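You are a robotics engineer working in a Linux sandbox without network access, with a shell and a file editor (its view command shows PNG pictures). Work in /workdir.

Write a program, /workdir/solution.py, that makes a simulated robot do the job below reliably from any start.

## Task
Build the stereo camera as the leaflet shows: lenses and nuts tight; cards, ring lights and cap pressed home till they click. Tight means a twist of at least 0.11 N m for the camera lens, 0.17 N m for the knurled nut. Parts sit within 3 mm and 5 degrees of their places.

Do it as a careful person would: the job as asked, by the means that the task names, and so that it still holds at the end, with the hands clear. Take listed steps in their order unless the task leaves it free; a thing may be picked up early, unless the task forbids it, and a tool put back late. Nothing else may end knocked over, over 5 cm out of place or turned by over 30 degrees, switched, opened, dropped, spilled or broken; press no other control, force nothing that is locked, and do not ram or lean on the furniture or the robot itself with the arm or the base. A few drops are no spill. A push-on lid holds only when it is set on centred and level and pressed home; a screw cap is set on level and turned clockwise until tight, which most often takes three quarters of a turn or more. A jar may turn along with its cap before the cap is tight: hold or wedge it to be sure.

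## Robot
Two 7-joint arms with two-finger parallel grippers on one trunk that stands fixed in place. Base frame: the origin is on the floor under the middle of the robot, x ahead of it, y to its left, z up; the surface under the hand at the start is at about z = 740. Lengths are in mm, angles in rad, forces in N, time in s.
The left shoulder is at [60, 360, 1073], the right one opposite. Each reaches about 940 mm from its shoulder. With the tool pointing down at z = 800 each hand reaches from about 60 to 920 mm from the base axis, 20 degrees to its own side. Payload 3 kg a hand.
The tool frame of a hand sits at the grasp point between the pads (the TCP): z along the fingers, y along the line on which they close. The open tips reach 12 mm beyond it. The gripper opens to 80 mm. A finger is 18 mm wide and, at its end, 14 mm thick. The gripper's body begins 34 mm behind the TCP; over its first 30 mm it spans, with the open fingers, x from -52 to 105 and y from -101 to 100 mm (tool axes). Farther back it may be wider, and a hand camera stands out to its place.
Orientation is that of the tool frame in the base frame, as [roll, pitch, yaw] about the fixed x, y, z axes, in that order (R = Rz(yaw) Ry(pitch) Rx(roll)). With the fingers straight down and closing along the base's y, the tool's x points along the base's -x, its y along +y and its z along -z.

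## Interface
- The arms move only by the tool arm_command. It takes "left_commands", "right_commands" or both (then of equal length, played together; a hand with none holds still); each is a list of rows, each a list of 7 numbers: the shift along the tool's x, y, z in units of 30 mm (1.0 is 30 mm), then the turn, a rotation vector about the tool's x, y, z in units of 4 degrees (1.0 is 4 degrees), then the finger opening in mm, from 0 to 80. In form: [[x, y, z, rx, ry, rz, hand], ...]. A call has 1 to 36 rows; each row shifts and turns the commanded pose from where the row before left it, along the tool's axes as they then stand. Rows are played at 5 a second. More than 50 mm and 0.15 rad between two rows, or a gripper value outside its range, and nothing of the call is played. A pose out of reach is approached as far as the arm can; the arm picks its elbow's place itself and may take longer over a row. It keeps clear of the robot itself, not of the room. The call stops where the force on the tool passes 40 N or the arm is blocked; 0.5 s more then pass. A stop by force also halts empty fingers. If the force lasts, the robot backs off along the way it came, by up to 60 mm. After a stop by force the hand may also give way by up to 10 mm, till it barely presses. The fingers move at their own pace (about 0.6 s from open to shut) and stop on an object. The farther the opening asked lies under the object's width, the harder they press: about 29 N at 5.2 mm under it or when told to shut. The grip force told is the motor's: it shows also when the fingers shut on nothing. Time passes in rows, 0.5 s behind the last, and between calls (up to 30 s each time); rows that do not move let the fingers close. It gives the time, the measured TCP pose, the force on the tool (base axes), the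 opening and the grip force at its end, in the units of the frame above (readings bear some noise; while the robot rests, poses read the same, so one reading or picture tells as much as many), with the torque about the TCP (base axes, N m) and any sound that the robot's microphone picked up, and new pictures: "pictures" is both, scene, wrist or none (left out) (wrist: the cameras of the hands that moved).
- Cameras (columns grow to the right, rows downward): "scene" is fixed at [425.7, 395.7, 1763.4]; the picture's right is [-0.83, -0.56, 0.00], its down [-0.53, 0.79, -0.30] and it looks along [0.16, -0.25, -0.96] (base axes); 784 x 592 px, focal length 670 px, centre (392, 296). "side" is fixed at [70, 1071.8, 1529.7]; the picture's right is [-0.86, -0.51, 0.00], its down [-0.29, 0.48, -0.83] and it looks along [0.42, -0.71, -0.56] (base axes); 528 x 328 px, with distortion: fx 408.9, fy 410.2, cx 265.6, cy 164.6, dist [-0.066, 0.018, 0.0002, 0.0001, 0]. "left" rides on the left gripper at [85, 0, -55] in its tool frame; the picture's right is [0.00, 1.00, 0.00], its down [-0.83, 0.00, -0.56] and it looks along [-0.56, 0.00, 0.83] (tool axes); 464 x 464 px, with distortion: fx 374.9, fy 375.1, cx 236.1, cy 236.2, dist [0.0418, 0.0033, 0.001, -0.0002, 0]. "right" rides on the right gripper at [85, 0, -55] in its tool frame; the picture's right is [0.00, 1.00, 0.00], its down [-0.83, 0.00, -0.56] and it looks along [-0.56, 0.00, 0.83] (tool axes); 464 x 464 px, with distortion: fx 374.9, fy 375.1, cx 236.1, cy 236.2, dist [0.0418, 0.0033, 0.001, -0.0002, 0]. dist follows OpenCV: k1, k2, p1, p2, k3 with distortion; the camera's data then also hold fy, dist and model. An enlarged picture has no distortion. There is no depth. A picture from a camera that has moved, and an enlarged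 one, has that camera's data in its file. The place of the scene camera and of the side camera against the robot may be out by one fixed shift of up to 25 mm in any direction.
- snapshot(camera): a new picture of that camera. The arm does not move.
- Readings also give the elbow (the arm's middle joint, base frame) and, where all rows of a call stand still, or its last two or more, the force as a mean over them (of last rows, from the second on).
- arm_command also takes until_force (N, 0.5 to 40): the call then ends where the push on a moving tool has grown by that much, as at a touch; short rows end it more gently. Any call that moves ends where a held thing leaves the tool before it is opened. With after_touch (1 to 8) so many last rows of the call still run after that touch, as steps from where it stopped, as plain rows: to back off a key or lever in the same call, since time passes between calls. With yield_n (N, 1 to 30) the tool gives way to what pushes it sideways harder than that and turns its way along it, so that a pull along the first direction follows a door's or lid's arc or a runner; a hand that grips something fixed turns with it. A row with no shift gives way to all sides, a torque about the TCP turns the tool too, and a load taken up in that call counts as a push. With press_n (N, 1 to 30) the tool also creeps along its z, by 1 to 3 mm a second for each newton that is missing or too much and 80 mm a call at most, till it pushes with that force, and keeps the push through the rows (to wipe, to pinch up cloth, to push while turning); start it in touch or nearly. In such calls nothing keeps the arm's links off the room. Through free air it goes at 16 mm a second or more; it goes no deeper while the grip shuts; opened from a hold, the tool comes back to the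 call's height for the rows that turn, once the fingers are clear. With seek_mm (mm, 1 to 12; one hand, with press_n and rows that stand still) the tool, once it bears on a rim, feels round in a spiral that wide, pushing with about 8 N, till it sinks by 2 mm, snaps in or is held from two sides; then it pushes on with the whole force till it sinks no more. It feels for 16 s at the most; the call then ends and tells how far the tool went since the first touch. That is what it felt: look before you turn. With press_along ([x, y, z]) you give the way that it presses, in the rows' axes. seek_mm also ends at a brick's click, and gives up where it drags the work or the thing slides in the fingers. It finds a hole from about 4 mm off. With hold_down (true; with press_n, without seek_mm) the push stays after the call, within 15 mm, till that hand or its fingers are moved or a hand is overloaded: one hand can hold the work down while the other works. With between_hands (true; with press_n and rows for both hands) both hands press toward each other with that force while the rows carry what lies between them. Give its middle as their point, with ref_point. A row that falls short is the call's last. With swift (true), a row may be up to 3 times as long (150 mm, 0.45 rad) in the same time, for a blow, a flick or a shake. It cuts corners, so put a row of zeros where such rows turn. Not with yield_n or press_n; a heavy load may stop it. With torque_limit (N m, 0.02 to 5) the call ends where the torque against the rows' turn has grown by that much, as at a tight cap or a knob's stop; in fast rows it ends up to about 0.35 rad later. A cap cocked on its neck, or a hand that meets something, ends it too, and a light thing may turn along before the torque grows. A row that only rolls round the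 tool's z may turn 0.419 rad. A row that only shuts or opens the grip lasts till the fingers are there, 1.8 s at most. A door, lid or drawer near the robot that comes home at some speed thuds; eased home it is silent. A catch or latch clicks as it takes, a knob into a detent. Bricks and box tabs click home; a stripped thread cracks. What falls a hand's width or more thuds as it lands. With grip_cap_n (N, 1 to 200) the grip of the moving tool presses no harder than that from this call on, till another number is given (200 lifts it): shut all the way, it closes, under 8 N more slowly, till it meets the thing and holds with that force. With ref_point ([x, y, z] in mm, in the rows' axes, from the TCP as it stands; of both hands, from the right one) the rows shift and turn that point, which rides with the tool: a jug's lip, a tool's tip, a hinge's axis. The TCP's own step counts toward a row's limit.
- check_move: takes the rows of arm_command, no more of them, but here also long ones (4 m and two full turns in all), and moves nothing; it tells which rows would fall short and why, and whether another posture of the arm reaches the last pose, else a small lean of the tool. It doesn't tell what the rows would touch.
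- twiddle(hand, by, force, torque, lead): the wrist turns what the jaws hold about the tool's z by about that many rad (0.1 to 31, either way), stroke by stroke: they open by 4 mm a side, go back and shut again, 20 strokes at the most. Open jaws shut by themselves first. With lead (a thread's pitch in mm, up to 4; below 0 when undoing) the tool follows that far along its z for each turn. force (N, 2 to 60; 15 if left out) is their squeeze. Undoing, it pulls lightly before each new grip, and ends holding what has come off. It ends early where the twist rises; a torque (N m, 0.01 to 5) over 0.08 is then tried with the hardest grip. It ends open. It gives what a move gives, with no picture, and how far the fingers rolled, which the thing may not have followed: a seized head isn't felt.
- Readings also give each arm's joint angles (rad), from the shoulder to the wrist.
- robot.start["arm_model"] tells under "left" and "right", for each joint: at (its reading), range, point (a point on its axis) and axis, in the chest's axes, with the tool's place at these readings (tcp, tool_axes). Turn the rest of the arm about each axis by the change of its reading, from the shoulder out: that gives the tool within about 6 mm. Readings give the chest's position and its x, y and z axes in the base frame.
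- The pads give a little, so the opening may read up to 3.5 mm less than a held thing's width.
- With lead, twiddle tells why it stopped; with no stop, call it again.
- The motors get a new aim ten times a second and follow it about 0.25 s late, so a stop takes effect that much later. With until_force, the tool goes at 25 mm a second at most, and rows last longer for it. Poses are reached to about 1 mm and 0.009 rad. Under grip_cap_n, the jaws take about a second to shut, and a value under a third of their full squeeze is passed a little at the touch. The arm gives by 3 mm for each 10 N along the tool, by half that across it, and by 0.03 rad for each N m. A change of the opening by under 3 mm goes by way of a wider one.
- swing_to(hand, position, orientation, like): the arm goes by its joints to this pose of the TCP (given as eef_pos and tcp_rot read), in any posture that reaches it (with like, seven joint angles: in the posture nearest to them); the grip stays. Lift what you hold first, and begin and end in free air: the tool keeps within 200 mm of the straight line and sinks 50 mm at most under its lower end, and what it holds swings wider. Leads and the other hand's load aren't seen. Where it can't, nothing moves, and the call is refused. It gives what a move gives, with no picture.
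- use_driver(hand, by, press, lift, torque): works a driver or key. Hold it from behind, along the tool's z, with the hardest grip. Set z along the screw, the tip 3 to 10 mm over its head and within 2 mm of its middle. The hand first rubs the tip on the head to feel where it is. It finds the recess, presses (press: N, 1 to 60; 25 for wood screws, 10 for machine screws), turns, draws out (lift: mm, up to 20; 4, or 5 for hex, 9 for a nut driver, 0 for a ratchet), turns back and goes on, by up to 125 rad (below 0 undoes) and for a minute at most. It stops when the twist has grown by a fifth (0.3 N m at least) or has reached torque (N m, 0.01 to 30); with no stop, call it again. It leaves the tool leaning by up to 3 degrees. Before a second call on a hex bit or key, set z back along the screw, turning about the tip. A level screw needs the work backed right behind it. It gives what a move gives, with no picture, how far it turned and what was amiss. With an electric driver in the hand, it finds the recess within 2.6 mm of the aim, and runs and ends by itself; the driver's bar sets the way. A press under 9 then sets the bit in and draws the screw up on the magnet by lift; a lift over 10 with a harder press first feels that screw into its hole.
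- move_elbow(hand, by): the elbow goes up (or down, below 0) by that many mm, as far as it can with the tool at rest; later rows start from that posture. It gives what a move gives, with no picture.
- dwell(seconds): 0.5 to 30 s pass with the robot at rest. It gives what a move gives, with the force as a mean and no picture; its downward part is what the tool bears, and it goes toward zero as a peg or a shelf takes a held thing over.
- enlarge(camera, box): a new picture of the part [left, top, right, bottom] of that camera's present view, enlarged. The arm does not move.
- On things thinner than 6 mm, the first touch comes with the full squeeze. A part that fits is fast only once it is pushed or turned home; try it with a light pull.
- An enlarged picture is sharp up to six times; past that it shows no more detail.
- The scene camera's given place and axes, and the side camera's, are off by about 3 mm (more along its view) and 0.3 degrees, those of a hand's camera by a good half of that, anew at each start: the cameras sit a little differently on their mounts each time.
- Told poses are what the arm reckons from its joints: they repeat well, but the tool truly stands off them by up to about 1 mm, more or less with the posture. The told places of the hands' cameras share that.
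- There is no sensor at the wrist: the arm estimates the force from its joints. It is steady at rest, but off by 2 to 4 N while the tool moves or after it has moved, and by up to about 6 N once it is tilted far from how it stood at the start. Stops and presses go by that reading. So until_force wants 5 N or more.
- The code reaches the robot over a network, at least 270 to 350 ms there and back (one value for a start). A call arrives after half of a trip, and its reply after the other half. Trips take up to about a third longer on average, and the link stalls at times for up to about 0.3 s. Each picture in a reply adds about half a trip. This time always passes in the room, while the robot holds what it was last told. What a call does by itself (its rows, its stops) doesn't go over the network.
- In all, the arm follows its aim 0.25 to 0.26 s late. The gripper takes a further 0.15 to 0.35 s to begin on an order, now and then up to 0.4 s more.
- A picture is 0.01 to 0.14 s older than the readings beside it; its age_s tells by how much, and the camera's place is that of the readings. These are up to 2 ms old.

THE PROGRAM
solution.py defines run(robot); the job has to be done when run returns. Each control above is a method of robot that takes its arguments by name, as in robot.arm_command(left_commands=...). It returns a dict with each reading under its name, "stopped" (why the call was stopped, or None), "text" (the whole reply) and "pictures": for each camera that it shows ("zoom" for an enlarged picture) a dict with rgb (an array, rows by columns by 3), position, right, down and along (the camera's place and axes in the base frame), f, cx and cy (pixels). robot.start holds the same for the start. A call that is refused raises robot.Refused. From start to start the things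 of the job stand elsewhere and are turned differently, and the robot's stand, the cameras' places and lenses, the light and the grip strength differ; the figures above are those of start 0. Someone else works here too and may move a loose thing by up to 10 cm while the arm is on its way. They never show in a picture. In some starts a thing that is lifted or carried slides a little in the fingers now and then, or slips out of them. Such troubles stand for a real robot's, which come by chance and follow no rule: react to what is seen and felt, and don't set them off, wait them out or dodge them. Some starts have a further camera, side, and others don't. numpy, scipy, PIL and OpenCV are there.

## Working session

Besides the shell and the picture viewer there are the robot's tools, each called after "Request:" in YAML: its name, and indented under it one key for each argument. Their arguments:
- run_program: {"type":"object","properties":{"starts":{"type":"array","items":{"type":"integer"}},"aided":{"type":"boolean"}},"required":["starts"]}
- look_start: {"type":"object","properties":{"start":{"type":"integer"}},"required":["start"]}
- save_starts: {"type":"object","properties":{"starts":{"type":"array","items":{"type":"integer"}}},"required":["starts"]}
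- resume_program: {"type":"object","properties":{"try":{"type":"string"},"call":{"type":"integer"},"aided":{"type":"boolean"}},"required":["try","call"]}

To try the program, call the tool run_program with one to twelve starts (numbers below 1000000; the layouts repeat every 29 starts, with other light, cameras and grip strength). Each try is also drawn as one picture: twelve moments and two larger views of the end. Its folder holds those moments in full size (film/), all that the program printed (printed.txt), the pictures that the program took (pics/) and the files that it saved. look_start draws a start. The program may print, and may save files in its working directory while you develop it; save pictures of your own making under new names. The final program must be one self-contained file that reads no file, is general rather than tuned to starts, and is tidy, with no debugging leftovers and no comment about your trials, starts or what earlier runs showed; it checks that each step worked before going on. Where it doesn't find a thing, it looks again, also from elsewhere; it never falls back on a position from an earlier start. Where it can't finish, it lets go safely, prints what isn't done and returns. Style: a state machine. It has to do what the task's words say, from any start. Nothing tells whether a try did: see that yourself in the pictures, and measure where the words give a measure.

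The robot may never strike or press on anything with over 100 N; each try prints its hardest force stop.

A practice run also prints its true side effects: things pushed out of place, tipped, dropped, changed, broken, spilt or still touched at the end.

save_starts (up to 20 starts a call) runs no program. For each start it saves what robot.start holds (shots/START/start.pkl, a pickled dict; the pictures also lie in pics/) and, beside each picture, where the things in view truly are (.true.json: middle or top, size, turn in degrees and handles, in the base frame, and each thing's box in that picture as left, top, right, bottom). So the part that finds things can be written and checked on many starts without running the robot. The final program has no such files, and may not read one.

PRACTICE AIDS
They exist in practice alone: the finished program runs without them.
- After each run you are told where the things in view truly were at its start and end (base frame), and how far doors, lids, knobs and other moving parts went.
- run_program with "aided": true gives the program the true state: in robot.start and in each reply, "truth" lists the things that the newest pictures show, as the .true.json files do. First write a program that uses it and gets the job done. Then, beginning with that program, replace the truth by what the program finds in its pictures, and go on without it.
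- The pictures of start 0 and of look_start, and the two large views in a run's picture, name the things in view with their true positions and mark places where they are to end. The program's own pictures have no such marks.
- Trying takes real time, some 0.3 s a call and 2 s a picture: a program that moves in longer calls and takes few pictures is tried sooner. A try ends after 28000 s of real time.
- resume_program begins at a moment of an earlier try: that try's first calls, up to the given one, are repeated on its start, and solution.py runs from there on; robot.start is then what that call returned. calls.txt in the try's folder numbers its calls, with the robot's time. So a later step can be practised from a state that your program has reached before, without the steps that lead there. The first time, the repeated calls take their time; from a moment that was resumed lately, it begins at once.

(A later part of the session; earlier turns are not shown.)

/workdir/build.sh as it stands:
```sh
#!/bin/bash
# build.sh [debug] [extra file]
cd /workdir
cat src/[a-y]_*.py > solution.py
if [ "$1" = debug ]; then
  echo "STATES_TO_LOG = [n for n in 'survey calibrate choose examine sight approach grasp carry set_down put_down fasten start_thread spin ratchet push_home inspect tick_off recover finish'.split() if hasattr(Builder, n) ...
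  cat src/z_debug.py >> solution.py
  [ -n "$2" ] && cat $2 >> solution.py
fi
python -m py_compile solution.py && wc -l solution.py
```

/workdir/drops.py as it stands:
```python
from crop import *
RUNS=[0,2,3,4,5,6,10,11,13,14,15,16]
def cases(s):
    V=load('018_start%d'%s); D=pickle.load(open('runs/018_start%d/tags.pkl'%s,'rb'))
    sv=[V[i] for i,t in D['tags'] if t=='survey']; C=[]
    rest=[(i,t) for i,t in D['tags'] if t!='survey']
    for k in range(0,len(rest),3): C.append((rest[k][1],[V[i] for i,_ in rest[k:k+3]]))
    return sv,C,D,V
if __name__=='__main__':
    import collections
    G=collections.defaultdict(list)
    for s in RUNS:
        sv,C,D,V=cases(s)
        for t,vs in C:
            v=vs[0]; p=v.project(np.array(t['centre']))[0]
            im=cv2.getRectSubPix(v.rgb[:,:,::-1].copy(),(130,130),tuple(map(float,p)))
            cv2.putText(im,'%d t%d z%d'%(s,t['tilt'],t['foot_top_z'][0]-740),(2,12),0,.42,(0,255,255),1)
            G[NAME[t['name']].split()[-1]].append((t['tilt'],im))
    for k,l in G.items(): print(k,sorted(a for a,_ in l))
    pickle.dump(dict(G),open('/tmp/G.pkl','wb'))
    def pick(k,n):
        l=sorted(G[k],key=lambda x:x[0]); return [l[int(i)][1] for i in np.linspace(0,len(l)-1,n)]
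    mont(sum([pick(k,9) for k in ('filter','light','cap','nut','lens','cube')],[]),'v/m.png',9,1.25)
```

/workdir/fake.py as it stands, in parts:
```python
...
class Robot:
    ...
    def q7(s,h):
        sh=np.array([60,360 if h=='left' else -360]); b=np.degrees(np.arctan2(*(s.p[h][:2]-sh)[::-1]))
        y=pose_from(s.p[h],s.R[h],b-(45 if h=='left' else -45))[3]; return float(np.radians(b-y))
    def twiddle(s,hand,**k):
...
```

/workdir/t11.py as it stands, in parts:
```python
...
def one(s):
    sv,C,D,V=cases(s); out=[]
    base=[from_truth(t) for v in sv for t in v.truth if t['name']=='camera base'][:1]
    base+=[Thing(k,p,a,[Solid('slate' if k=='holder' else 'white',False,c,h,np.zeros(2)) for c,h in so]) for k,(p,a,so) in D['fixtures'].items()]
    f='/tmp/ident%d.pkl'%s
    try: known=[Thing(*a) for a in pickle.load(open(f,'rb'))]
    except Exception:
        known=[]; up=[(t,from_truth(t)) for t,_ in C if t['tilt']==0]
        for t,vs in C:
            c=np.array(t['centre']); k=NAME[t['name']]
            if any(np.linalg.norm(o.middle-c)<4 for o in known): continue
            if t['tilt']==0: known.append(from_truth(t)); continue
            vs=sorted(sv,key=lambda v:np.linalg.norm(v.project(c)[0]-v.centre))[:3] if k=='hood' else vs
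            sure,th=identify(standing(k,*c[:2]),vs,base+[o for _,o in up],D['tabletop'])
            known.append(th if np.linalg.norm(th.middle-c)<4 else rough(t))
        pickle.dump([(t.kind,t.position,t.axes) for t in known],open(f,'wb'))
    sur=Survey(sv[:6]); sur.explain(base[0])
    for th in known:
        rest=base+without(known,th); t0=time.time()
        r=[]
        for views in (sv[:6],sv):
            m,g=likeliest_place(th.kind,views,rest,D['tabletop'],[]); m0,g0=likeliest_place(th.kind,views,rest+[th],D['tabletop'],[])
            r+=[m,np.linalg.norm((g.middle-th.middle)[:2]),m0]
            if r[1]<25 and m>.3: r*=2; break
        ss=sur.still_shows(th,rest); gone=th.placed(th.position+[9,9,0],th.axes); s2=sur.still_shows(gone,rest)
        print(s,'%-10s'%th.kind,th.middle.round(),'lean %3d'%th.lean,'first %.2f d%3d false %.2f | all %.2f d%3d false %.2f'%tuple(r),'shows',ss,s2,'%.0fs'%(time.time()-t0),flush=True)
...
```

```bash
cd /workdir && export OMP_NUM_THREADS=1 && sed -i "s/return float(np.radians(b-y))/return float(np.radians(y-b))*(1 if h=='left' else -1)/" fake.py && sed -i "s/if r\[1\]<25 and m>.3: r\*=2; break/if r[1]<25 and m>.3: r=(r*2)[:6]; break/" t11.py && (time timeout 570 python fake.py 0 drop:3,drop:9,move:filter) > /tmp/f0.txt 2>&1 & cd /workdir; export OMP_NUM_THREADS=1; sleep 1; (time timeout 570 python fake.py 2 drop:1,drop:12 ) > /tmp/f2.txt 2>&1; wait; cat /tmp/f0.txt /tmp/f2.txt; grep -E "^(!!|FAKE|   (plan|identify|likeliest|STALE))" /tmp/fk0/log.txt /tmp/fk2/log.txt | cut -c1-220
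```

```text
Setback: the projector has left the fingers
Setback: the lens has left the fingers
seated 13 t 872.8000000000387

real	1m56.260s
user	1m52.849s
sys	0m1.233s
Setback: the green card has left the fingers
Setback: the nut has left the fingers
seated 13 t 838.2000000000311

real	1m47.802s
user	1m45.430s
sys	0m1.116s
/tmp/fk0/log.txt:   plan left green card step 9.7 [725.01, 410.04, 784.0, -0.36, 0.0, 0.0] -> [558.31, 143.48, 791.0, -0.99, 0.0, 0.0] cost 0.36 cpu 0.18
/tmp/fk0/log.txt:   plan left blue card step 9.7 [725.01, 470.0, 784.0, -0.43, 0.0, 0.0] -> [559.76, 218.48, 790.94, -1.02, 0.0, 0.0] cost 0.32 cpu 0.05
/tmp/fk0/log.txt:   plan left projector step 33.8 [831.08, 428.05, 778.38, -129.27, 10.0, 0.0] -> [559.2, 180.9, 790.19, -91.02, 10.0, 0.0] cost 0.92 cpu 0.05
/tmp/fk0/log.txt:FAKE dropped
/tmp/fk0/log.txt:!! carry Setback the projector has left the fingers 
/tmp/fk0/log.txt:   identify projector sure 1.05 [831.05, 427.96, 770.95] lean 0 guess [830.87, 427.91, 770.95] 
/tmp/fk0/log.txt:   plan left projector step 33.8 [831.05, 427.96, 778.38, -127.35, 10.0, 0.0] -> [558.82, 180.96, 790.19, -91.02, 10.0, 0.0] cost 0.91 cpu 0.04
/tmp/fk0/log.txt:   plan left cube step 29.7 [592.09, 382.02, 765.0, -31.55, 0.0, 0.0] -> [557.62, 105.86, 776.72, -91.03, 0.0, 0.0] cost 0.1 cpu 0.08
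/tmp/fk0/log.txt:   plan left cube step 29.7 [844.05, 499.03, 766.38, -21.83, -10.0, 0.0] -> [560.27, 255.85, 778.31, -91.01, -10.0, 0.0] cost 1.48 cpu 0.05
/tmp/fk0/log.txt:   plan right lens step 29.2 [752.07, -197.03, 772.5, 60.0, 0.0, 0.0] -> [557.69, 105.93, 817.36, 129.01, 0.0, 0.0] cost 0.14 cpu 0.12
/tmp/fk0/log.txt:FAKE moved move:filter
/tmp/fk0/log.txt:   STALE
/tmp/fk0/log.txt:   STALE
/tmp/fk0/log.txt:   identify filter sure 1.05 [782.02, -120.01, 747.1] lean 0 guess [781.68, -119.98, 747.1] 
/tmp/fk0/log.txt:   plan right lens step 29.2 [752.07, -197.03, 772.5, 60.0, 0.0, 0.0] -> [557.52, 105.98, 817.36, 128.99, 0.0, 0.0] cost 0.14 cpu 0.13
/tmp/fk0/log.txt:   plan right lens relocate 29.2 [605.01, -232.99, 772.5, 60.0, 0.0, 0.0] -> [460.0, 112.0, 772.5, 45.0, 0.0, 0.0] cost 8.48 cpu 0.44
/tmp/fk0/log.txt:   plan left lens step 29.2 [459.97, 112.02, 772.5, -29.99, 0.0, 0.0] -> [560.26, 256.0, 817.39, -21.0, 0.0, 0.0] cost 0.3 cpu 0.09
/tmp/fk0/log.txt:FAKE dropped
/tmp/fk0/log.txt:!! carry Setback the lens has left the fingers 
/tmp/fk0/log.txt:   identify lens sure 1.05 [459.9, 111.93, 755.65] lean 0 guess [459.74, 111.88, 755.65] 
/tmp/fk0/log.txt:   plan left lens step 29.2 [459.9, 111.93, 772.5, -27.36, 0.0, 0.0] -> [560.15, 255.97, 817.39, -21.03, 0.0, 0.0] cost 0.31 cpu 0.09
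/tmp/fk0/log.txt:   plan left hood step 53.8 [774.05, 220.97, 805.0, -112.99, 0.0, 0.0] -> [558.95, 181.01, 817.01, -91.0, 0.0, 0.0] cost 0.28 cpu 0.04
/tmp/fk0/log.txt:   plan left nut relocate 24.2 [572.03, 481.05, 754.5, -30.0, 0.0, 0.0] -> [628.0, -104.0, 754.5, -80.0, 0.0, 0.0] cost 16.47 cpu 1.07
/tmp/fk0/log.txt:   plan right nut step 24.2 [628.08, -104.03, 757.23, 50.04, -26.0, 0.0] -> [556.34, 39.9, 774.02, 126.93, -26.0, 0.0] cost 8.45 cpu 0.14
/tmp/fk0/log.txt:   plan left nut step 24.2 [658.88, 308.08, 757.23, -90.0, -26.0, 0.0] -> [561.41, 322.15, 774.11, -53.02, -26.0, 0.0] cost 8.65 cpu 0.06
/tmp/fk0/log.txt:   plan right filter step 33.1 [702.01, -49.01, 758.5, 75.0, 0.0, 0.0] -> [557.89, 105.76, 848.39, 89.0, 0.0, 0.0] cost 0.02 cpu 0.17
/tmp/fk0/log.txt:   plan right filter step 33.1 [782.02, -120.01, 759.88, 55.84, -10.0, 0.0] -> [560.47, 256.22, 849.38, 58.94, -10.0, 0.0] cost 0.72 cpu 0.08
/tmp/fk0/log.txt:   plan left ring light step 53.4 [490.89, -152.05, 755.5, -90.0, 0.0, 0.0] -> [557.9, 106.14, 845.1, -76.02, 0.0, 0.0] cost 0.03 cpu 0.17
/tmp/fk0/log.txt:   plan left ring light step 53.4 [537.97, -27.85, 755.5, -60.0, 0.0, 0.0] -> [560.62, 255.68, 845.05, -61.12, 0.0, 0.0] cost 0.09 cpu 0.09
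/tmp/fk0/log.txt:   plan right cap step 29.0 [645.97, -2.04, 755.0, 75.0, 0.0, 0.0] -> [558.84, 180.71, 844.86, 88.89, 0.0, 0.0] cost 0.02 cpu 0.09
/tmp/fk2/log.txt:   plan left green card step 9.7 [774.78, 309.89, 784.0, 0.59, 0.0, 0.0] -> [702.38, 123.51, 791.0, 0.99, 0.0, 0.0] cost 0.39 cpu 0.17
/tmp/fk2/log.txt:FAKE dropped
/tmp/fk2/log.txt:!! carry Setback the green card has left the fingers 
/tmp/fk2/log.txt:   identify green card sure 1.04 [774.99, 309.96, 769.07] lean 0 guess [774.71, 309.79, 769.0] 
/tmp/fk2/log.txt:   plan left green card step 9.7 [774.99, 309.96, 784.07, 0.03, 0.0, 0.0] -> [701.96, 123.66, 791.0, 1.0, 0.0, 0.0] cost 0.38 cpu 0.17
/tmp/fk2/log.txt:   plan left blue card step 9.7 [774.97, 369.94, 784.0, 0.58, 0.0, 0.0] -> [703.83, 48.45, 790.72, 0.98, 0.0, 0.0] cost 0.39 cpu 0.05
/tmp/fk2/log.txt:   plan left projector step 33.8 [740.99, 450.05, 777.0, -23.93, 0.0, 0.0] -> [703.23, 86.07, 788.83, -89.01, 0.0, 0.0] cost 2.11 cpu 0.05
/tmp/fk2/log.txt:   plan left cube step 29.7 [531.03, 438.98, 765.0, -21.51, 0.0, 0.0] -> [701.72, 160.82, 776.87, -89.01, 0.0, 0.0] cost 2.14 cpu 0.07
/tmp/fk2/log.txt:   plan left cube step 29.7 [556.92, 522.99, 765.0, -4.62, 0.0, 0.0] -> [704.31, 11.0, 776.93, -89.0, 0.0, 0.0] cost 2.13 cpu 0.05
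/tmp/fk2/log.txt:   plan left lens step 29.2 [540.97, -55.12, 772.5, -90.0, 0.0, 0.0] -> [701.63, 160.72, 817.41, -18.98, 0.0, 0.0] cost 0.16 cpu 0.14
/tmp/fk2/log.txt:   plan right lens step 29.2 [508.04, -214.01, 772.5, 60.0, 0.0, 0.0] -> [704.23, 11.03, 817.53, 115.98, 0.0, 0.0] cost 0.15 cpu 0.1
/tmp/fk2/log.txt:   plan left hood relocate 20.0 [847.05, 64.04, 832.99, -31.05, -18.0, 0.0] -> [556.0, 64.0, 832.99, -31.05, -18.0, 0.0] cost 16.44 cpu 0.56
/tmp/fk2/log.txt:   plan left hood step 53.8 [556.0, 64.0, 805.0, -91.07, 0.0, 0.0] -> [703.04, 85.98, 816.98, -89.01, 0.0, 0.0] cost 0.12 cpu 0.04
/tmp/fk2/log.txt:   plan left nut step 24.2 [836.96, 400.98, 757.23, -20.0, -26.0, 0.0] -> [700.64, 226.87, 774.12, -51.03, -26.0, 0.0] cost 8.36 cpu 0.13
/tmp/fk2/log.txt:   plan left nut relocate 24.2 [612.04, 340.97, 754.5, -50.0, 0.0, 0.0] -> [580.0, -8.0, 754.5, -120.0, 0.0, 0.0] cost 16.49 cpu 0.59
/tmp/fk2/log.txt:FAKE dropped
/tmp/fk2/log.txt:!! carry Setback the nut has left the fingers 
/tmp/fk2/log.txt:   identify nut sure 1.05 [611.98, 340.99, 748.1] lean 0 guess [611.69, 341.15, 748.0] 
/tmp/fk2/log.txt:   plan left nut relocate 24.2 [611.98, 340.99, 754.6, -48.03, 0.0, 0.0] -> [556.0, -32.0, 754.5, -88.03, 0.0, 0.0] cost 16.53 cpu 0.54
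/tmp/fk2/log.txt:   plan right nut step 24.2 [555.97, -31.98, 757.23, 61.96, -26.0, 0.0] -> [705.21, -55.0, 774.16, 129.02, -26.0, 0.0] cost 8.51 cpu 0.1
/tmp/fk2/log.txt:   plan left filter step 33.1 [568.93, -229.96, 759.88, -90.0, -10.0, 0.0] -> [701.48, 161.16, 849.81, -58.99, -10.0, 0.0] cost 0.65 cpu 0.13
/tmp/fk2/log.txt:   plan right filter step 33.1 [549.9, -300.13, 758.5, 45.0, 0.0, 0.0] -> [704.22, 10.58, 848.13, 75.89, 0.0, 0.0] cost 0.03 cpu 0.08
/tmp/fk2/log.txt:   plan right ring light step 53.4 [775.05, -268.08, 756.88, 45.0, -10.0, 0.0] -> [701.7, 161.2, 846.36, 31.03, -10.0, 0.0] cost 2.34 cpu 0.11
/tmp/fk2/log.txt:   plan right ring light step 53.4 [762.08, -422.96, 755.5, 45.0, 0.0, 0.0] -> [704.69, 10.93, 845.16, 76.04, 0.0, 0.0] cost 0.02 cpu 0.07
/tmp/fk2/log.txt:   plan right cap step 29.0 [685.08, -223.02, 755.0, 60.0, 0.0, 0.0] -> [703.16, 86.27, 844.44, 76.02, 0.0, 0.0] cost 1.17 cpu 0.08
```

```bash
cd /workdir && ./build.sh debug && cp -r src src_019
```

```text
2279 solution.py
```

Request:
run_program:
  starts: [0,1,2,3,4,6,8,9,11,12,13,15]
  aided: true

```text
start 0: the program ran to its end; ended at 1340 s after 470 calls; force stops 0; side effects: none; picture: runs/019_start0/film.png
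truly, at the start (base frame, mm): camera base middle [559.0, 181.0, 752.0], turned 89.0 degrees; camera cube middle [592.0, 382.0, 759.0], turned 149.0 degrees; camera cube middle [844.0, 499.0, 759.0], turned -112.0 degrees; pattern projector middle [831.0, 428.0, 771.0], turned -128.0 degrees; camera hood middle [774.0, 221.0, 782.0], turned -113.0 degrees; lens filter middle [802.0, -45.0, 747.0], turned -93.0 degrees; lens filter middle [702.0, -49.0, 747.0], turned 156.0 degrees; image card middle [725.0, 410.0, 769.0], turned -90.0 degrees; power card middle [725.0, 470.0, 769.0], turned -90.0 degrees; camera lens middle [605.0, -233.0, 755.0], turned -65.0 degrees; camera lens middle [752.0, -197.0, 755.0], turned 3.0 degrees; knurled nut middle [572.0, 481.0, 748.0], turned 138.0 degrees; ring light middle [538.0, -28.0, 749.0], turned -76.0 degrees; knurled nut middle [659.0, 308.0, 748.0], turned -15.0 degrees; ring light middle [491.0, -152.0, 749.0], turned -33.0 degrees; projector cap middle [646.0, -2.0, 747.0], turned 78.0 degrees
truly, at the end (base frame, mm): camera base middle [562.0, 186.0, 752.0], turned 87.0 degrees; camera cube middle [558.0, 110.0, 771.0], turned 87.0 degrees; camera cube middle [566.0, 261.0, 771.0], turned 177.0 degrees; pattern projector middle [562.0, 185.0, 783.0], turned -93.0 degrees; camera hood middle [562.0, 185.0, 794.0], turned -93.0 degrees; lens filter middle [566.0, 259.0, 837.0], turned -36.0 degrees; lens filter middle [558.0, 111.0, 837.0], turned 167.0 degrees; image card middle [560.0, 148.0, 776.0], turned -93.0 degrees; power card middle [564.0, 223.0, 776.0], turned -93.0 degrees; camera lens middle [566.0, 261.0, 801.0], turned 4.0 degrees; knurled nut middle [554.0, 46.0, 765.0], turned 125.0 degrees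; ring light middle [566.0, 260.0, 839.0], turned -79.0 degrees; knurled nut middle [569.0, 325.0, 765.0], turned -7.0 degrees; ring light middle [558.0, 110.0, 839.0], turned -21.0 degrees; projector cap middle [562.0, 185.0, 838.0], turned 75.0 degrees
Setback: the nut does not get tight

start 1: the program ran to its end; ended at 1183 s after 468 calls; force stops 0; side effects: none; picture: runs/019_start1/film.png
truly, at the start (base frame, mm): camera base middle [579.0, 223.0, 752.0], turned -87.0 degrees; camera cube middle [739.0, 367.0, 759.0], turned 5.0 degrees; camera cube middle [534.0, 567.0, 759.0], turned 133.0 degrees; pattern projector middle [539.0, 668.0, 771.0], turned 151.0 degrees; camera hood middle [720.0, 2.0, 782.0], turned -91.0 degrees; lens filter middle [818.0, 131.0, 747.0], turned -40.0 degrees; lens filter middle [519.0, -41.0, 747.0], turned -117.0 degrees; image card middle [725.0, 460.0, 769.0], turned -90.0 degrees; power card middle [725.0, 520.0, 769.0], turned -90.0 degrees; camera lens middle [826.0, 33.0, 755.0], turned 159.0 degrees; camera lens middle [456.0, 168.0, 755.0], turned 81.0 degrees; knurled nut middle [484.0, 420.0, 748.0], turned 57.0 degrees; ring light middle [782.0, -244.0, 749.0], turned -115.0 degrees; knurled nut middle [694.0, 584.0, 748.0], turned 165.0 degrees; ring light middle [523.0, -132.0, 749.0], turned 70.0 degrees; projector cap middle [705.0, -215.0, 747.0], turned 65.0 degrees
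truly, at the end (base frame, mm): camera base middle [578.0, 223.0, 752.0], turned -87.0 degrees; camera cube middle [581.0, 149.0, 771.0], turned 3.0 degrees; camera cube middle [574.0, 298.0, 771.0], turned -87.0 degrees; pattern projector middle [578.0, 223.0, 783.0], turned 93.0 degrees; camera hood middle [578.0, 224.0, 794.0], turned -87.0 degrees; lens filter middle [582.0, 150.0, 837.0], turned -68.0 degrees; lens filter middle [574.0, 300.0, 837.0], turned -84.0 degrees; image card middle [576.0, 261.0, 776.0], turned -87.0 degrees; power card middle [580.0, 185.0, 776.0], turned -87.0 degrees; camera lens middle [581.0, 149.0, 801.0], turned -71.0 degrees; camera lens middle [574.0, 298.0, 801.0], turned 112.0 degrees; knurled nut middle [585.0, 84.0, 765.0], turned 81.0 degrees; ring light middle [582.0, 149.0, 839.0], turned -82.0 degrees; knurled nut middle [571.0, 363.0, 765.0], turned 77.0 degrees; ring light middle [574.0, 299.0, 839.0], turned 108.0 degrees; projector cap middle [578.0, 224.0, 838.0], turned 127.0 degrees
Setback: the cube has left the fingers
Setback: the cube has left the fingers
Setback: the cube has left the fingers
Setback: the nut has left the fingers

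start 2: the program ran to its end; ended at 1033 s after 373 calls; force stops 0; side effects: none; picture: runs/019_start2/film.png
truly, at the start (base frame, mm): camera base middle [703.0, 86.0, 752.0], turned -89.0 degrees; camera cube middle [531.0, 439.0, 759.0], turned -112.0 degrees; camera cube middle [557.0, 523.0, 759.0], turned 86.0 degrees; pattern projector middle [741.0, 450.0, 771.0], turned -24.0 degrees; camera hood middle [847.0, 64.0, 782.0], turned -91.0 degrees; lens filter middle [569.0, -230.0, 747.0], turned -91.0 degrees; lens filter middle [550.0, -300.0, 747.0], turned -125.0 degrees; image card middle [775.0, 310.0, 769.0], turned -90.0 degrees; power card middle [775.0, 370.0, 769.0], turned -90.0 degrees; camera lens middle [541.0, -55.0, 755.0], turned -29.0 degrees; camera lens middle [508.0, -214.0, 755.0], turned -115.0 degrees; knurled nut middle [837.0, 401.0, 748.0], turned -95.0 degrees; ring light middle [762.0, -423.0, 749.0], turned 72.0 degrees; knurled nut middle [612.0, 341.0, 748.0], turned -93.0 degrees; ring light middle [775.0, -268.0, 749.0], turned 12.0 degrees; projector cap middle [685.0, -223.0, 747.0], turned 111.0 degrees
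truly, at the end (base frame, mm): camera base middle [703.0, 89.0, 752.0], turned -90.0 degrees; camera cube middle [703.0, 164.0, 771.0], turned 180.0 degrees; camera cube middle [702.0, 14.0, 771.0], turned 0.0 degrees; pattern projector middle [703.0, 88.0, 783.0], turned -90.0 degrees; camera hood middle [702.0, 90.0, 794.0], turned -91.0 degrees; lens filter middle [702.0, 165.0, 837.0], turned -61.0 degrees; lens filter middle [701.0, 15.0, 837.0], turned -91.0 degrees; image card middle [703.0, 127.0, 776.0], turned -90.0 degrees; power card middle [703.0, 51.0, 776.0], turned -91.0 degrees; camera lens middle [703.0, 164.0, 801.0], turned 40.0 degrees; camera lens middle [702.0, 14.0, 801.0], turned -72.0 degrees; knurled nut middle [704.0, 229.0, 765.0], turned -155.0 degrees; ring light middle [702.0, 15.0, 839.0], turned 101.0 degrees; knurled nut middle [702.0, -51.0, 765.0], turned -102.0 degrees; ring light middle [703.0, 165.0, 839.0], turned 27.0 degrees; projector cap middle [702.0, 90.0, 838.0], turned 155.0 degrees
Setback: the lens is not where it was thought to be

start 3: the program ran to its end; ended at 1155 s after 437 calls; force stops 0; side effects: none; picture: runs/019_start3/film.png
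truly, at the start (base frame, mm): camera base middle [591.0, 198.0, 752.0], turned -96.0 degrees; camera cube middle [864.0, 449.0, 759.0], turned 157.0 degrees; camera cube middle [725.0, 677.0, 759.0], turned -170.0 degrees; pattern projector middle [493.0, 385.0, 771.0], turned 2.0 degrees; camera hood middle [843.0, 155.0, 782.0], turned 85.0 degrees; lens filter middle [730.0, 53.0, 747.0], turned 167.0 degrees; lens filter middle [764.0, 169.0, 747.0], turned -10.0 degrees; image card middle [725.0, 460.0, 769.0], turned -90.0 degrees; power card middle [725.0, 520.0, 769.0], turned -90.0 degrees; camera lens middle [549.0, -56.0, 755.0], turned -124.0 degrees; camera lens middle [545.0, -132.0, 755.0], turned -147.0 degrees; knurled nut middle [617.0, 564.0, 748.0], turned 39.0 degrees; ring light middle [488.0, 155.0, 749.0], turned -101.0 degrees; knurled nut middle [684.0, 357.0, 748.0], turned -124.0 degrees; ring light middle [478.0, 19.0, 749.0], turned -121.0 degrees; projector cap middle [640.0, -150.0, 747.0], turned -90.0 degrees
truly, at the end (base frame, mm): camera base middle [589.0, 197.0, 752.0], turned -96.0 degrees; camera cube middle [582.0, 123.0, 771.0], turned 174.0 degrees; camera cube middle [597.0, 272.0, 771.0], turned 84.0 degrees; pattern projector middle [589.0, 197.0, 783.0], turned -96.0 degrees; camera hood middle [590.0, 197.0, 794.0], turned 84.0 degrees; lens filter middle [581.0, 122.0, 837.0], turned 177.0 degrees; lens filter middle [597.0, 272.0, 837.0], turned -2.0 degrees; image card middle [593.0, 235.0, 776.0], turned -96.0 degrees; power card middle [585.0, 159.0, 776.0], turned -96.0 degrees; camera lens middle [597.0, 272.0, 801.0], turned -44.0 degrees; camera lens middle [582.0, 123.0, 801.0], turned -104.0 degrees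; knurled nut middle [604.0, 336.0, 765.0], turned -24.0 degrees; ring light middle [582.0, 123.0, 839.0], turned -152.0 degrees; knurled nut middle [575.0, 58.0, 765.0], turned -108.0 degrees; ring light middle [598.0, 272.0, 839.0], turned -97.0 degrees; projector cap middle [590.0, 197.0, 838.0], turned -66.0 degrees
Setback: the lens is not where it was thought to be
Setback: the lens has left the fingers
Setback: the lens has left the fingers

start 4: the program ran to its end; ended at 893 s after 311 calls; force stops 0; side effects: none; picture: runs/019_start4/film.png
truly, at the start (base frame, mm): camera base middle [680.0, 50.0, 752.0], turned -90.0 degrees; camera cube middle [547.0, 12.0, 759.0], turned 135.0 degrees; camera cube middle [636.0, 334.0, 759.0], turned -175.0 degrees; pattern projector middle [875.0, 328.0, 771.0], turned -141.0 degrees; camera hood middle [864.0, 83.0, 782.0], turned -73.0 degrees; lens filter middle [683.0, -404.0, 747.0], turned -171.0 degrees; lens filter middle [669.0, -210.0, 747.0], turned -12.0 degrees; image card middle [775.0, 310.0, 769.0], turned -90.0 degrees; power card middle [775.0, 370.0, 769.0], turned -90.0 degrees; camera lens middle [605.0, 16.0, 755.0], turned 44.0 degrees; camera lens middle [585.0, -290.0, 755.0], turned -11.0 degrees; knurled nut middle [550.0, 181.0, 748.0], turned 39.0 degrees; ring light middle [553.0, -78.0, 749.0], turned 178.0 degrees; knurled nut middle [908.0, 389.0, 748.0], turned 93.0 degrees; ring light middle [835.0, -240.0, 749.0], turned -14.0 degrees; projector cap middle [727.0, -197.0, 747.0], turned 31.0 degrees
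truly, at the end (base frame, mm): camera base middle [681.0, 53.0, 752.0], turned -92.0 degrees; camera cube middle [679.0, -23.0, 771.0], turned 89.0 degrees; camera cube middle [683.0, 127.0, 771.0], turned 179.0 degrees; pattern projector middle [681.0, 52.0, 783.0], turned -91.0 degrees; camera hood middle [681.0, 53.0, 794.0], turned -91.0 degrees; lens filter middle [683.0, 128.0, 837.0], turned -143.0 degrees; lens filter middle [680.0, -22.0, 837.0], turned 1.0 degrees; image card middle [682.0, 91.0, 776.0], turned -91.0 degrees; power card middle [680.0, 15.0, 776.0], turned -91.0 degrees; camera lens middle [683.0, 127.0, 801.0], turned 23.0 degrees; camera lens middle [679.0, -23.0, 801.0], turned 45.0 degrees; knurled nut middle [685.0, 193.0, 765.0], turned 37.0 degrees; ring light middle [683.0, 128.0, 839.0], turned -139.0 degrees; knurled nut middle [678.0, -87.0, 765.0], turned 128.0 degrees; ring light middle [679.0, -22.0, 839.0], turned 29.0 degrees; projector cap middle [681.0, 53.0, 838.0], turned 45.0 degrees

start 6: the program ran to its end; ended at 1160 s after 381 calls; force stops 0; side effects: none; picture: runs/019_start6/film.png
truly, at the start (base frame, mm): camera base middle [716.0, 170.0, 752.0], turned -178.0 degrees; camera cube middle [514.0, 407.0, 759.0], turned 66.0 degrees; camera cube middle [601.0, 447.0, 759.0], turned -44.0 degrees; pattern projector middle [643.0, 344.0, 771.0], turned 155.0 degrees; camera hood middle [817.0, -89.0, 782.0], turned 99.0 degrees; lens filter middle [488.0, 7.0, 747.0], turned 92.0 degrees; lens filter middle [616.0, -167.0, 747.0], turned -4.0 degrees; image card middle [725.0, 360.0, 769.0], turned -90.0 degrees; power card middle [725.0, 420.0, 769.0], turned -90.0 degrees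; camera lens middle [551.0, -66.0, 755.0], turned -111.0 degrees; camera lens middle [550.0, -283.0, 755.0], turned 61.0 degrees; knurled nut middle [584.0, 506.0, 748.0], turned 40.0 degrees; ring light middle [630.0, -65.0, 749.0], turned 41.0 degrees; knurled nut middle [674.0, 274.0, 748.0], turned 1.0 degrees; ring light middle [704.0, -332.0, 749.0], turned 106.0 degrees; projector cap middle [477.0, -165.0, 747.0], turned -136.0 degrees
truly, at the end (base frame, mm): camera base middle [552.0, 150.0, 752.0], turned 91.0 degrees; camera cube middle [550.0, 226.0, 771.0], turned 1.0 degrees; camera cube middle [554.0, 75.0, 771.0], turned -89.0 degrees; pattern projector middle [552.0, 151.0, 783.0], turned 91.0 degrees; camera hood middle [553.0, 151.0, 794.0], turned -89.0 degrees; lens filter middle [552.0, 226.0, 837.0], turned -161.0 degrees; lens filter middle [555.0, 76.0, 837.0], turned 27.0 degrees; image card middle [553.0, 112.0, 776.0], turned -89.0 degrees; power card middle [551.0, 188.0, 776.0], turned -89.0 degrees; camera lens middle [554.0, 75.0, 801.0], turned -55.0 degrees; camera lens middle [550.0, 226.0, 801.0], turned 137.0 degrees; knurled nut middle [555.0, 10.0, 765.0], turned 4.0 degrees; ring light middle [555.0, 76.0, 839.0], turned 59.0 degrees; knurled nut middle [548.0, 290.0, 765.0], turned 66.0 degrees; ring light middle [551.0, 226.0, 839.0], turned 152.0 degrees; projector cap middle [553.0, 151.0, 838.0], turned -119.0 degrees
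Setback: the nut does not get tight

start 8: the program ran to its end; ended at 969 s after 341 calls; force stops 0; side effects: none; picture: runs/019_start8/film.png
truly, at the start (base frame, mm): camera base middle [614.0, -142.0, 752.0], turned -94.0 degrees; camera cube middle [624.0, 348.0, 759.0], turned -110.0 degrees; camera cube middle [520.0, 47.0, 759.0], turned -130.0 degrees; pattern projector middle [538.0, 282.0, 771.0], turned 38.0 degrees; camera hood middle [771.0, 80.0, 782.0], turned 78.0 degrees; lens filter middle [510.0, -438.0, 747.0], turned 97.0 degrees; lens filter middle [552.0, -381.0, 747.0], turned -16.0 degrees; image card middle [725.0, 260.0, 769.0], turned -90.0 degrees; power card middle [725.0, 320.0, 769.0], turned -90.0 degrees; camera lens middle [782.0, -344.0, 755.0], turned -113.0 degrees; camera lens middle [745.0, -226.0, 755.0], turned 177.0 degrees; knurled nut middle [522.0, 170.0, 748.0], turned 152.0 degrees; ring light middle [507.0, -53.0, 749.0], turned 25.0 degrees; knurled nut middle [735.0, 405.0, 748.0], turned 177.0 degrees; ring light middle [808.0, -280.0, 749.0], turned 178.0 degrees; projector cap middle [699.0, -347.0, 747.0], turned -3.0 degrees
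truly, at the end (base frame, mm): camera base middle [616.0, -144.0, 752.0], turned -96.0 degrees; camera cube middle [624.0, -69.0, 771.0], turned 174.0 degrees; camera cube middle [607.0, -218.0, 771.0], turned -96.0 degrees; pattern projector middle [616.0, -144.0, 783.0], turned 84.0 degrees; camera hood middle [615.0, -143.0, 794.0], turned 84.0 degrees; lens filter middle [607.0, -217.0, 837.0], turned 121.0 degrees; lens filter middle [624.0, -68.0, 837.0], turned 8.0 degrees; image card middle [620.0, -106.0, 776.0], turned -97.0 degrees; power card middle [611.0, -181.0, 776.0], turned 84.0 degrees; camera lens middle [624.0, -69.0, 801.0], turned -47.0 degrees; camera lens middle [607.0, -218.0, 801.0], turned -132.0 degrees; knurled nut middle [600.0, -283.0, 765.0], turned -173.0 degrees; ring light middle [607.0, -217.0, 839.0], turned 65.0 degrees; knurled nut middle [631.0, -4.0, 765.0], turned 99.0 degrees; ring light middle [624.0, -68.0, 839.0], turned -143.0 degrees; projector cap middle [615.0, -143.0, 838.0], turned 5.0 degrees
Setback: the cube has left the fingers

start 9: the program ran to its end; ended at 1257 s after 498 calls; force stops 0; side effects: none; picture: runs/019_start9/film.png
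truly, at the start (base frame, mm): camera base middle [727.0, 103.0, 752.0], turned -89.0 degrees; camera cube middle [509.0, 408.0, 759.0], turned 62.0 degrees; camera cube middle [635.0, 236.0, 759.0], turned 81.0 degrees; pattern projector middle [568.0, 277.0, 771.0], turned 129.0 degrees; camera hood middle [870.0, 221.0, 782.0], turned -95.0 degrees; lens filter middle [755.0, -116.0, 747.0], turned 58.0 degrees; lens filter middle [665.0, -158.0, 747.0], turned -170.0 degrees; image card middle [775.0, 410.0, 769.0], turned -90.0 degrees; power card middle [775.0, 470.0, 769.0], turned -90.0 degrees; camera lens middle [548.0, -296.0, 755.0], turned 178.0 degrees; camera lens middle [806.0, 12.0, 755.0], turned 153.0 degrees; knurled nut middle [523.0, 500.0, 748.0], turned 107.0 degrees; ring light middle [563.0, 49.0, 749.0], turned -155.0 degrees; knurled nut middle [714.0, 326.0, 748.0], turned -62.0 degrees; ring light middle [591.0, -121.0, 749.0], turned -137.0 degrees; projector cap middle [686.0, -280.0, 747.0], turned -56.0 degrees
truly, at the end (base frame, mm): camera base middle [726.0, 118.0, 752.0], turned -91.0 degrees; camera cube middle [727.0, 193.0, 771.0], turned -1.0 degrees; camera cube middle [725.0, 43.0, 771.0], turned -1.0 degrees; pattern projector middle [726.0, 118.0, 783.0], turned 89.0 degrees; camera hood middle [727.0, 119.0, 794.0], turned -91.0 degrees; lens filter middle [725.0, 44.0, 837.0], turned 77.0 degrees; lens filter middle [728.0, 194.0, 837.0], turned -170.0 degrees; image card middle [726.0, 156.0, 776.0], turned -91.0 degrees; power card middle [725.0, 80.0, 776.0], turned -90.0 degrees; camera lens middle [727.0, 193.0, 801.0], turned -110.0 degrees; camera lens middle [725.0, 43.0, 801.0], turned 133.0 degrees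; knurled nut middle [724.0, -22.0, 765.0], turned 103.0 degrees; ring light middle [727.0, 194.0, 839.0], turned -140.0 degrees; knurled nut middle [727.0, 258.0, 765.0], turned -112.0 degrees; ring light middle [726.0, 44.0, 839.0], turned -122.0 degrees; projector cap middle [727.0, 119.0, 838.0], turned -56.0 degrees
Setback: the green card does not go in
Setback: the base is not where it was
Setback: the base is not where it was
Setback: the green card does not go in
Setback: the green card does not go in
Setback: the green card does not go in
Setback: the green card has left the fingers
Setback: the green card has left the fingers
Setback: the cube has left the fingers

start 11: the program ran to its end; ended at 1007 s after 361 calls; force stops 0; side effects: none; picture: runs/019_start11/film.png
truly, at the start (base frame, mm): camera base middle [734.0, 41.0, 752.0], turned -90.0 degrees; camera cube middle [674.0, 356.0, 759.0], turned 101.0 degrees; camera cube middle [657.0, 152.0, 759.0], turned 107.0 degrees; pattern projector middle [921.0, 411.0, 771.0], turned -160.0 degrees; camera hood middle [882.0, 66.0, 782.0], turned 95.0 degrees; lens filter middle [628.0, -240.0, 747.0], turned 90.0 degrees; lens filter middle [600.0, -300.0, 747.0], turned -27.0 degrees; image card middle [825.0, 310.0, 769.0], turned -90.0 degrees; power card middle [825.0, 370.0, 769.0], turned -90.0 degrees; camera lens middle [717.0, -215.0, 755.0], turned 127.0 degrees; camera lens middle [867.0, -304.0, 755.0], turned 98.0 degrees; knurled nut middle [593.0, 172.0, 748.0], turned 101.0 degrees; ring light middle [617.0, -4.0, 749.0], turned 78.0 degrees; knurled nut middle [597.0, 252.0, 748.0], turned 45.0 degrees; ring light middle [825.0, -221.0, 749.0],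 turned -9.0 degrees; projector cap middle [787.0, -343.0, 747.0], turned 24.0 degrees
truly, at the end (base frame, mm): camera base middle [734.0, 45.0, 752.0], turned -91.0 degrees; camera cube middle [732.0, -30.0, 771.0], turned 89.0 degrees; camera cube middle [735.0, 120.0, 771.0], turned 89.0 degrees; pattern projector middle [733.0, 45.0, 783.0], turned 89.0 degrees; camera hood middle [734.0, 46.0, 794.0], turned 89.0 degrees; lens filter middle [734.0, 121.0, 837.0], turned 105.0 degrees; lens filter middle [733.0, -30.0, 837.0], turned 1.0 degrees; image card middle [735.0, 83.0, 776.0], turned -91.0 degrees; power card middle [733.0, 7.0, 776.0], turned -91.0 degrees; camera lens middle [735.0, 120.0, 801.0], turned -149.0 degrees; camera lens middle [732.0, -30.0, 801.0], turned -178.0 degrees; knurled nut middle [737.0, 185.0, 765.0], turned 112.0 degrees; ring light middle [735.0, 121.0, 839.0], turned 47.0 degrees; knurled nut middle [731.0, -95.0, 765.0], turned 85.0 degrees; ring light middle [733.0, -29.0, 839.0], turned 5.0 degrees; projector cap middle [734.0, 46.0, 838.0], turned 68.0 degrees
Setback: the hood is not where it was thought to be

start 12: the program ran to its end; ended at 2690 s after 937 calls; force stops 0; side effects: none; picture: runs/019_start12/film.png
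truly, at the start (base frame, mm): camera base middle [603.0, 144.0, 752.0], turned -78.0 degrees; camera cube middle [730.0, 557.0, 759.0], turned -139.0 degrees; camera cube middle [619.0, 529.0, 759.0], turned 55.0 degrees; pattern projector middle [790.0, 507.0, 771.0], turned -126.0 degrees; camera hood middle [737.0, 93.0, 782.0], turned -98.0 degrees; lens filter middle [601.0, -304.0, 747.0], turned 175.0 degrees; lens filter middle [837.0, 59.0, 747.0], turned -157.0 degrees; image card middle [725.0, 410.0, 769.0], turned -90.0 degrees; power card middle [725.0, 470.0, 769.0], turned -90.0 degrees; camera lens middle [699.0, -150.0, 755.0], turned -83.0 degrees; camera lens middle [748.0, -235.0, 755.0], turned -31.0 degrees; knurled nut middle [474.0, 140.0, 748.0], turned 129.0 degrees; ring light middle [792.0, -130.0, 749.0], turned -115.0 degrees; knurled nut middle [691.0, 351.0, 748.0], turned -178.0 degrees; ring light middle [511.0, -119.0, 749.0], turned 92.0 degrees; projector cap middle [484.0, 52.0, 747.0], turned 50.0 degrees
truly, at the end (base frame, mm): camera base middle [599.0, 271.0, 752.0], turned -77.0 degrees; camera cube middle [617.0, 198.0, 771.0], turned -167.0 degrees; camera cube middle [582.0, 343.0, 771.0], turned 13.0 degrees; pattern projector middle [599.0, 270.0, 783.0], turned 103.0 degrees; camera hood middle [600.0, 271.0, 794.0], turned -77.0 degrees; lens filter middle [601.0, -304.0, 747.0], turned 175.0 degrees; lens filter middle [837.0, 59.0, 747.0], turned -157.0 degrees; image card middle [590.0, 308.0, 776.0], turned -76.0 degrees; power card middle [608.0, 234.0, 776.0], turned -76.0 degrees; camera lens middle [617.0, 198.0, 801.0], turned -7.0 degrees; camera lens middle [582.0, 343.0, 801.0], turned 44.0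 degrees; knurled nut middle [474.0, 140.0, 748.0], turned 129.0 degrees; ring light middle [792.0, -130.0, 749.0], turned -115.0 degrees; knurled nut middle [567.0, 407.0, 765.0], turned 141.0 degrees; ring light middle [511.0, -119.0, 749.0], turned 92.0 degrees; projector cap middle [484.0, 52.0, 747.0], turned 50.0 degrees
Setback: the lens is not where it was thought to be
Setback: the nut does not get tight
Setback: the nut does not get tight
Setback: the nut does not get tight
Setback: the nut does not get tight
Setback: the nut does not get tight
Setback: the nut is not where it was thought to be
Setback: the nut is not where it was thought to be
Setback: the nut is not where it was thought to be
Setback: the nut is not where it was thought to be
Setback: the nut is not where it was thought to be
Setback: the nut does not get tight
Setback: the left arm was stopped in row 14 (left hand): the held thing left the tool
Setback: the nut does not go in
Not done: nut
Not done: nut
Not done: filter
Not done: filter
Not done: ring light
Not done: ring light
Not done: cap

start 13: the program ran to its end; ended at 261 s after 153 calls; force stops 0; side effects: none; picture: runs/019_start13/film.png
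truly, at the start (base frame, mm): camera base middle [588.0, 37.0, 752.0], turned -73.0 degrees; camera cube middle [533.0, 345.0, 759.0], turned -87.0 degrees; camera cube middle [819.0, 274.0, 759.0], turned -100.0 degrees; pattern projector middle [714.0, 124.0, 771.0], turned -157.0 degrees; camera hood middle [776.0, 54.0, 782.0], turned -90.0 degrees; lens filter middle [726.0, -139.0, 747.0], turned 22.0 degrees; lens filter middle [556.0, -443.0, 747.0], turned 48.0 degrees; image card middle [725.0, 310.0, 769.0], turned -90.0 degrees; power card middle [725.0, 370.0, 769.0], turned -90.0 degrees; camera lens middle [468.0, 58.0, 755.0], turned 142.0 degrees; camera lens middle [600.0, -178.0, 755.0], turned 15.0 degrees; knurled nut middle [643.0, 283.0, 748.0], turned -122.0 degrees; ring light middle [543.0, -297.0, 749.0], turned -143.0 degrees; knurled nut middle [574.0, 242.0, 748.0], turned 130.0 degrees; ring light middle [715.0, -352.0, 749.0], turned -94.0 degrees; projector cap middle [786.0, -146.0, 747.0], turned 147.0 degrees
truly, at the end (base frame, mm): camera base middle [589.0, 37.0, 752.0], turned -73.0 degrees; camera cube middle [566.0, 109.0, 771.0], turned -73.0 degrees; camera cube middle [1070.0, 391.0, 755.0], turned -145.0 degrees; pattern projector middle [589.0, 37.0, 783.0], turned 107.0 degrees; camera hood middle [776.0, 54.0, 782.0], turned -90.0 degrees; lens filter middle [726.0, -139.0, 747.0], turned 22.0 degrees; lens filter middle [556.0, -443.0, 747.0], turned 48.0 degrees; image card middle [578.0, 73.0, 776.0], turned 108.0 degrees; power card middle [600.0, 1.0, 776.0], turned 107.0 degrees; camera lens middle [468.0, 58.0, 755.0], turned 142.0 degrees; camera lens middle [600.0, -178.0, 755.0], turned 15.0 degrees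; knurled nut middle [643.0, 283.0, 748.0], turned -122.0 degrees; ring light middle [543.0, -297.0, 749.0], turned -143.0 degrees; knurled nut middle [574.0, 242.0, 748.0], turned 130.0 degrees; ring light middle [715.0, -352.0, 749.0], turned -94.0 degrees; projector cap middle [786.0, -146.0, 747.0], turned 147.0 degrees
Setback: the cube has left the fingers
Setback: there is no way to fetch a cube
Setback: there is no way to fetch a cube
Setback: there is no way to fetch a cube
Not done: cube
Not done: lens
Not done: lens
Not done: hood
Not done: nut
Not done: nut
Not done: filter
Not done: filter
Not done: ring light
Not done: ring light
Not done: cap

start 15: the program ran to its end; ended at 1536 s after 522 calls; force stops 0; side effects: none; picture: runs/019_start15/film.png
truly, at the start (base frame, mm): camera base middle [685.0, 78.0, 752.0], turned 92.0 degrees; camera cube middle [845.0, 264.0, 759.0], turned -154.0 degrees; camera cube middle [606.0, 180.0, 759.0], turned 22.0 degrees; pattern projector middle [652.0, 351.0, 771.0], turned 61.0 degrees; camera hood middle [867.0, -53.0, 782.0], turned 91.0 degrees; lens filter middle [678.0, -312.0, 747.0], turned -87.0 degrees; lens filter middle [750.0, -248.0, 747.0], turned 61.0 degrees; image card middle [775.0, 260.0, 769.0], turned -90.0 degrees; power card middle [775.0, 320.0, 769.0], turned -90.0 degrees; camera lens middle [550.0, 30.0, 755.0], turned 160.0 degrees; camera lens middle [621.0, -269.0, 755.0], turned 93.0 degrees; knurled nut middle [722.0, 418.0, 748.0], turned 136.0 degrees; ring light middle [627.0, -452.0, 749.0], turned 102.0 degrees; knurled nut middle [528.0, 95.0, 748.0], turned 125.0 degrees; ring light middle [779.0, -105.0, 749.0], turned -10.0 degrees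; projector cap middle [667.0, -168.0, 747.0], turned 155.0 degrees
truly, at the end (base frame, mm): camera base middle [661.0, 42.0, 752.0], turned 85.0 degrees; camera cube middle [668.0, 117.0, 771.0], turned 85.0 degrees; camera cube middle [656.0, -33.0, 771.0], turned -5.0 degrees; pattern projector middle [662.0, 42.0, 783.0], turned 85.0 degrees; camera hood middle [662.0, 42.0, 794.0], turned 85.0 degrees; lens filter middle [655.0, -33.0, 837.0], turned -63.0 degrees; lens filter middle [668.0, 116.0, 837.0], turned 96.0 degrees; image card middle [658.0, 4.0, 776.0], turned -94.0 degrees; power card middle [665.0, 80.0, 776.0], turned -95.0 degrees; camera lens middle [668.0, 117.0, 801.0], turned -165.0 degrees; camera lens middle [656.0, -33.0, 801.0], turned 149.0 degrees; knurled nut middle [673.0, 182.0, 765.0], turned 43.0 degrees; ring light middle [656.0, -33.0, 839.0], turned 143.0 degrees; knurled nut middle [650.0, -97.0, 765.0], turned 172.0 degrees; ring light middle [668.0, 117.0, 839.0], turned -30.0 degrees; projector cap middle [662.0, 42.0, 838.0], turned 166.0 degrees
Setback: the cube has left the fingers
Setback: the cube is not where it was thought to be
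Setback: the cube does not go in
Setback: the nut does not get tight
```

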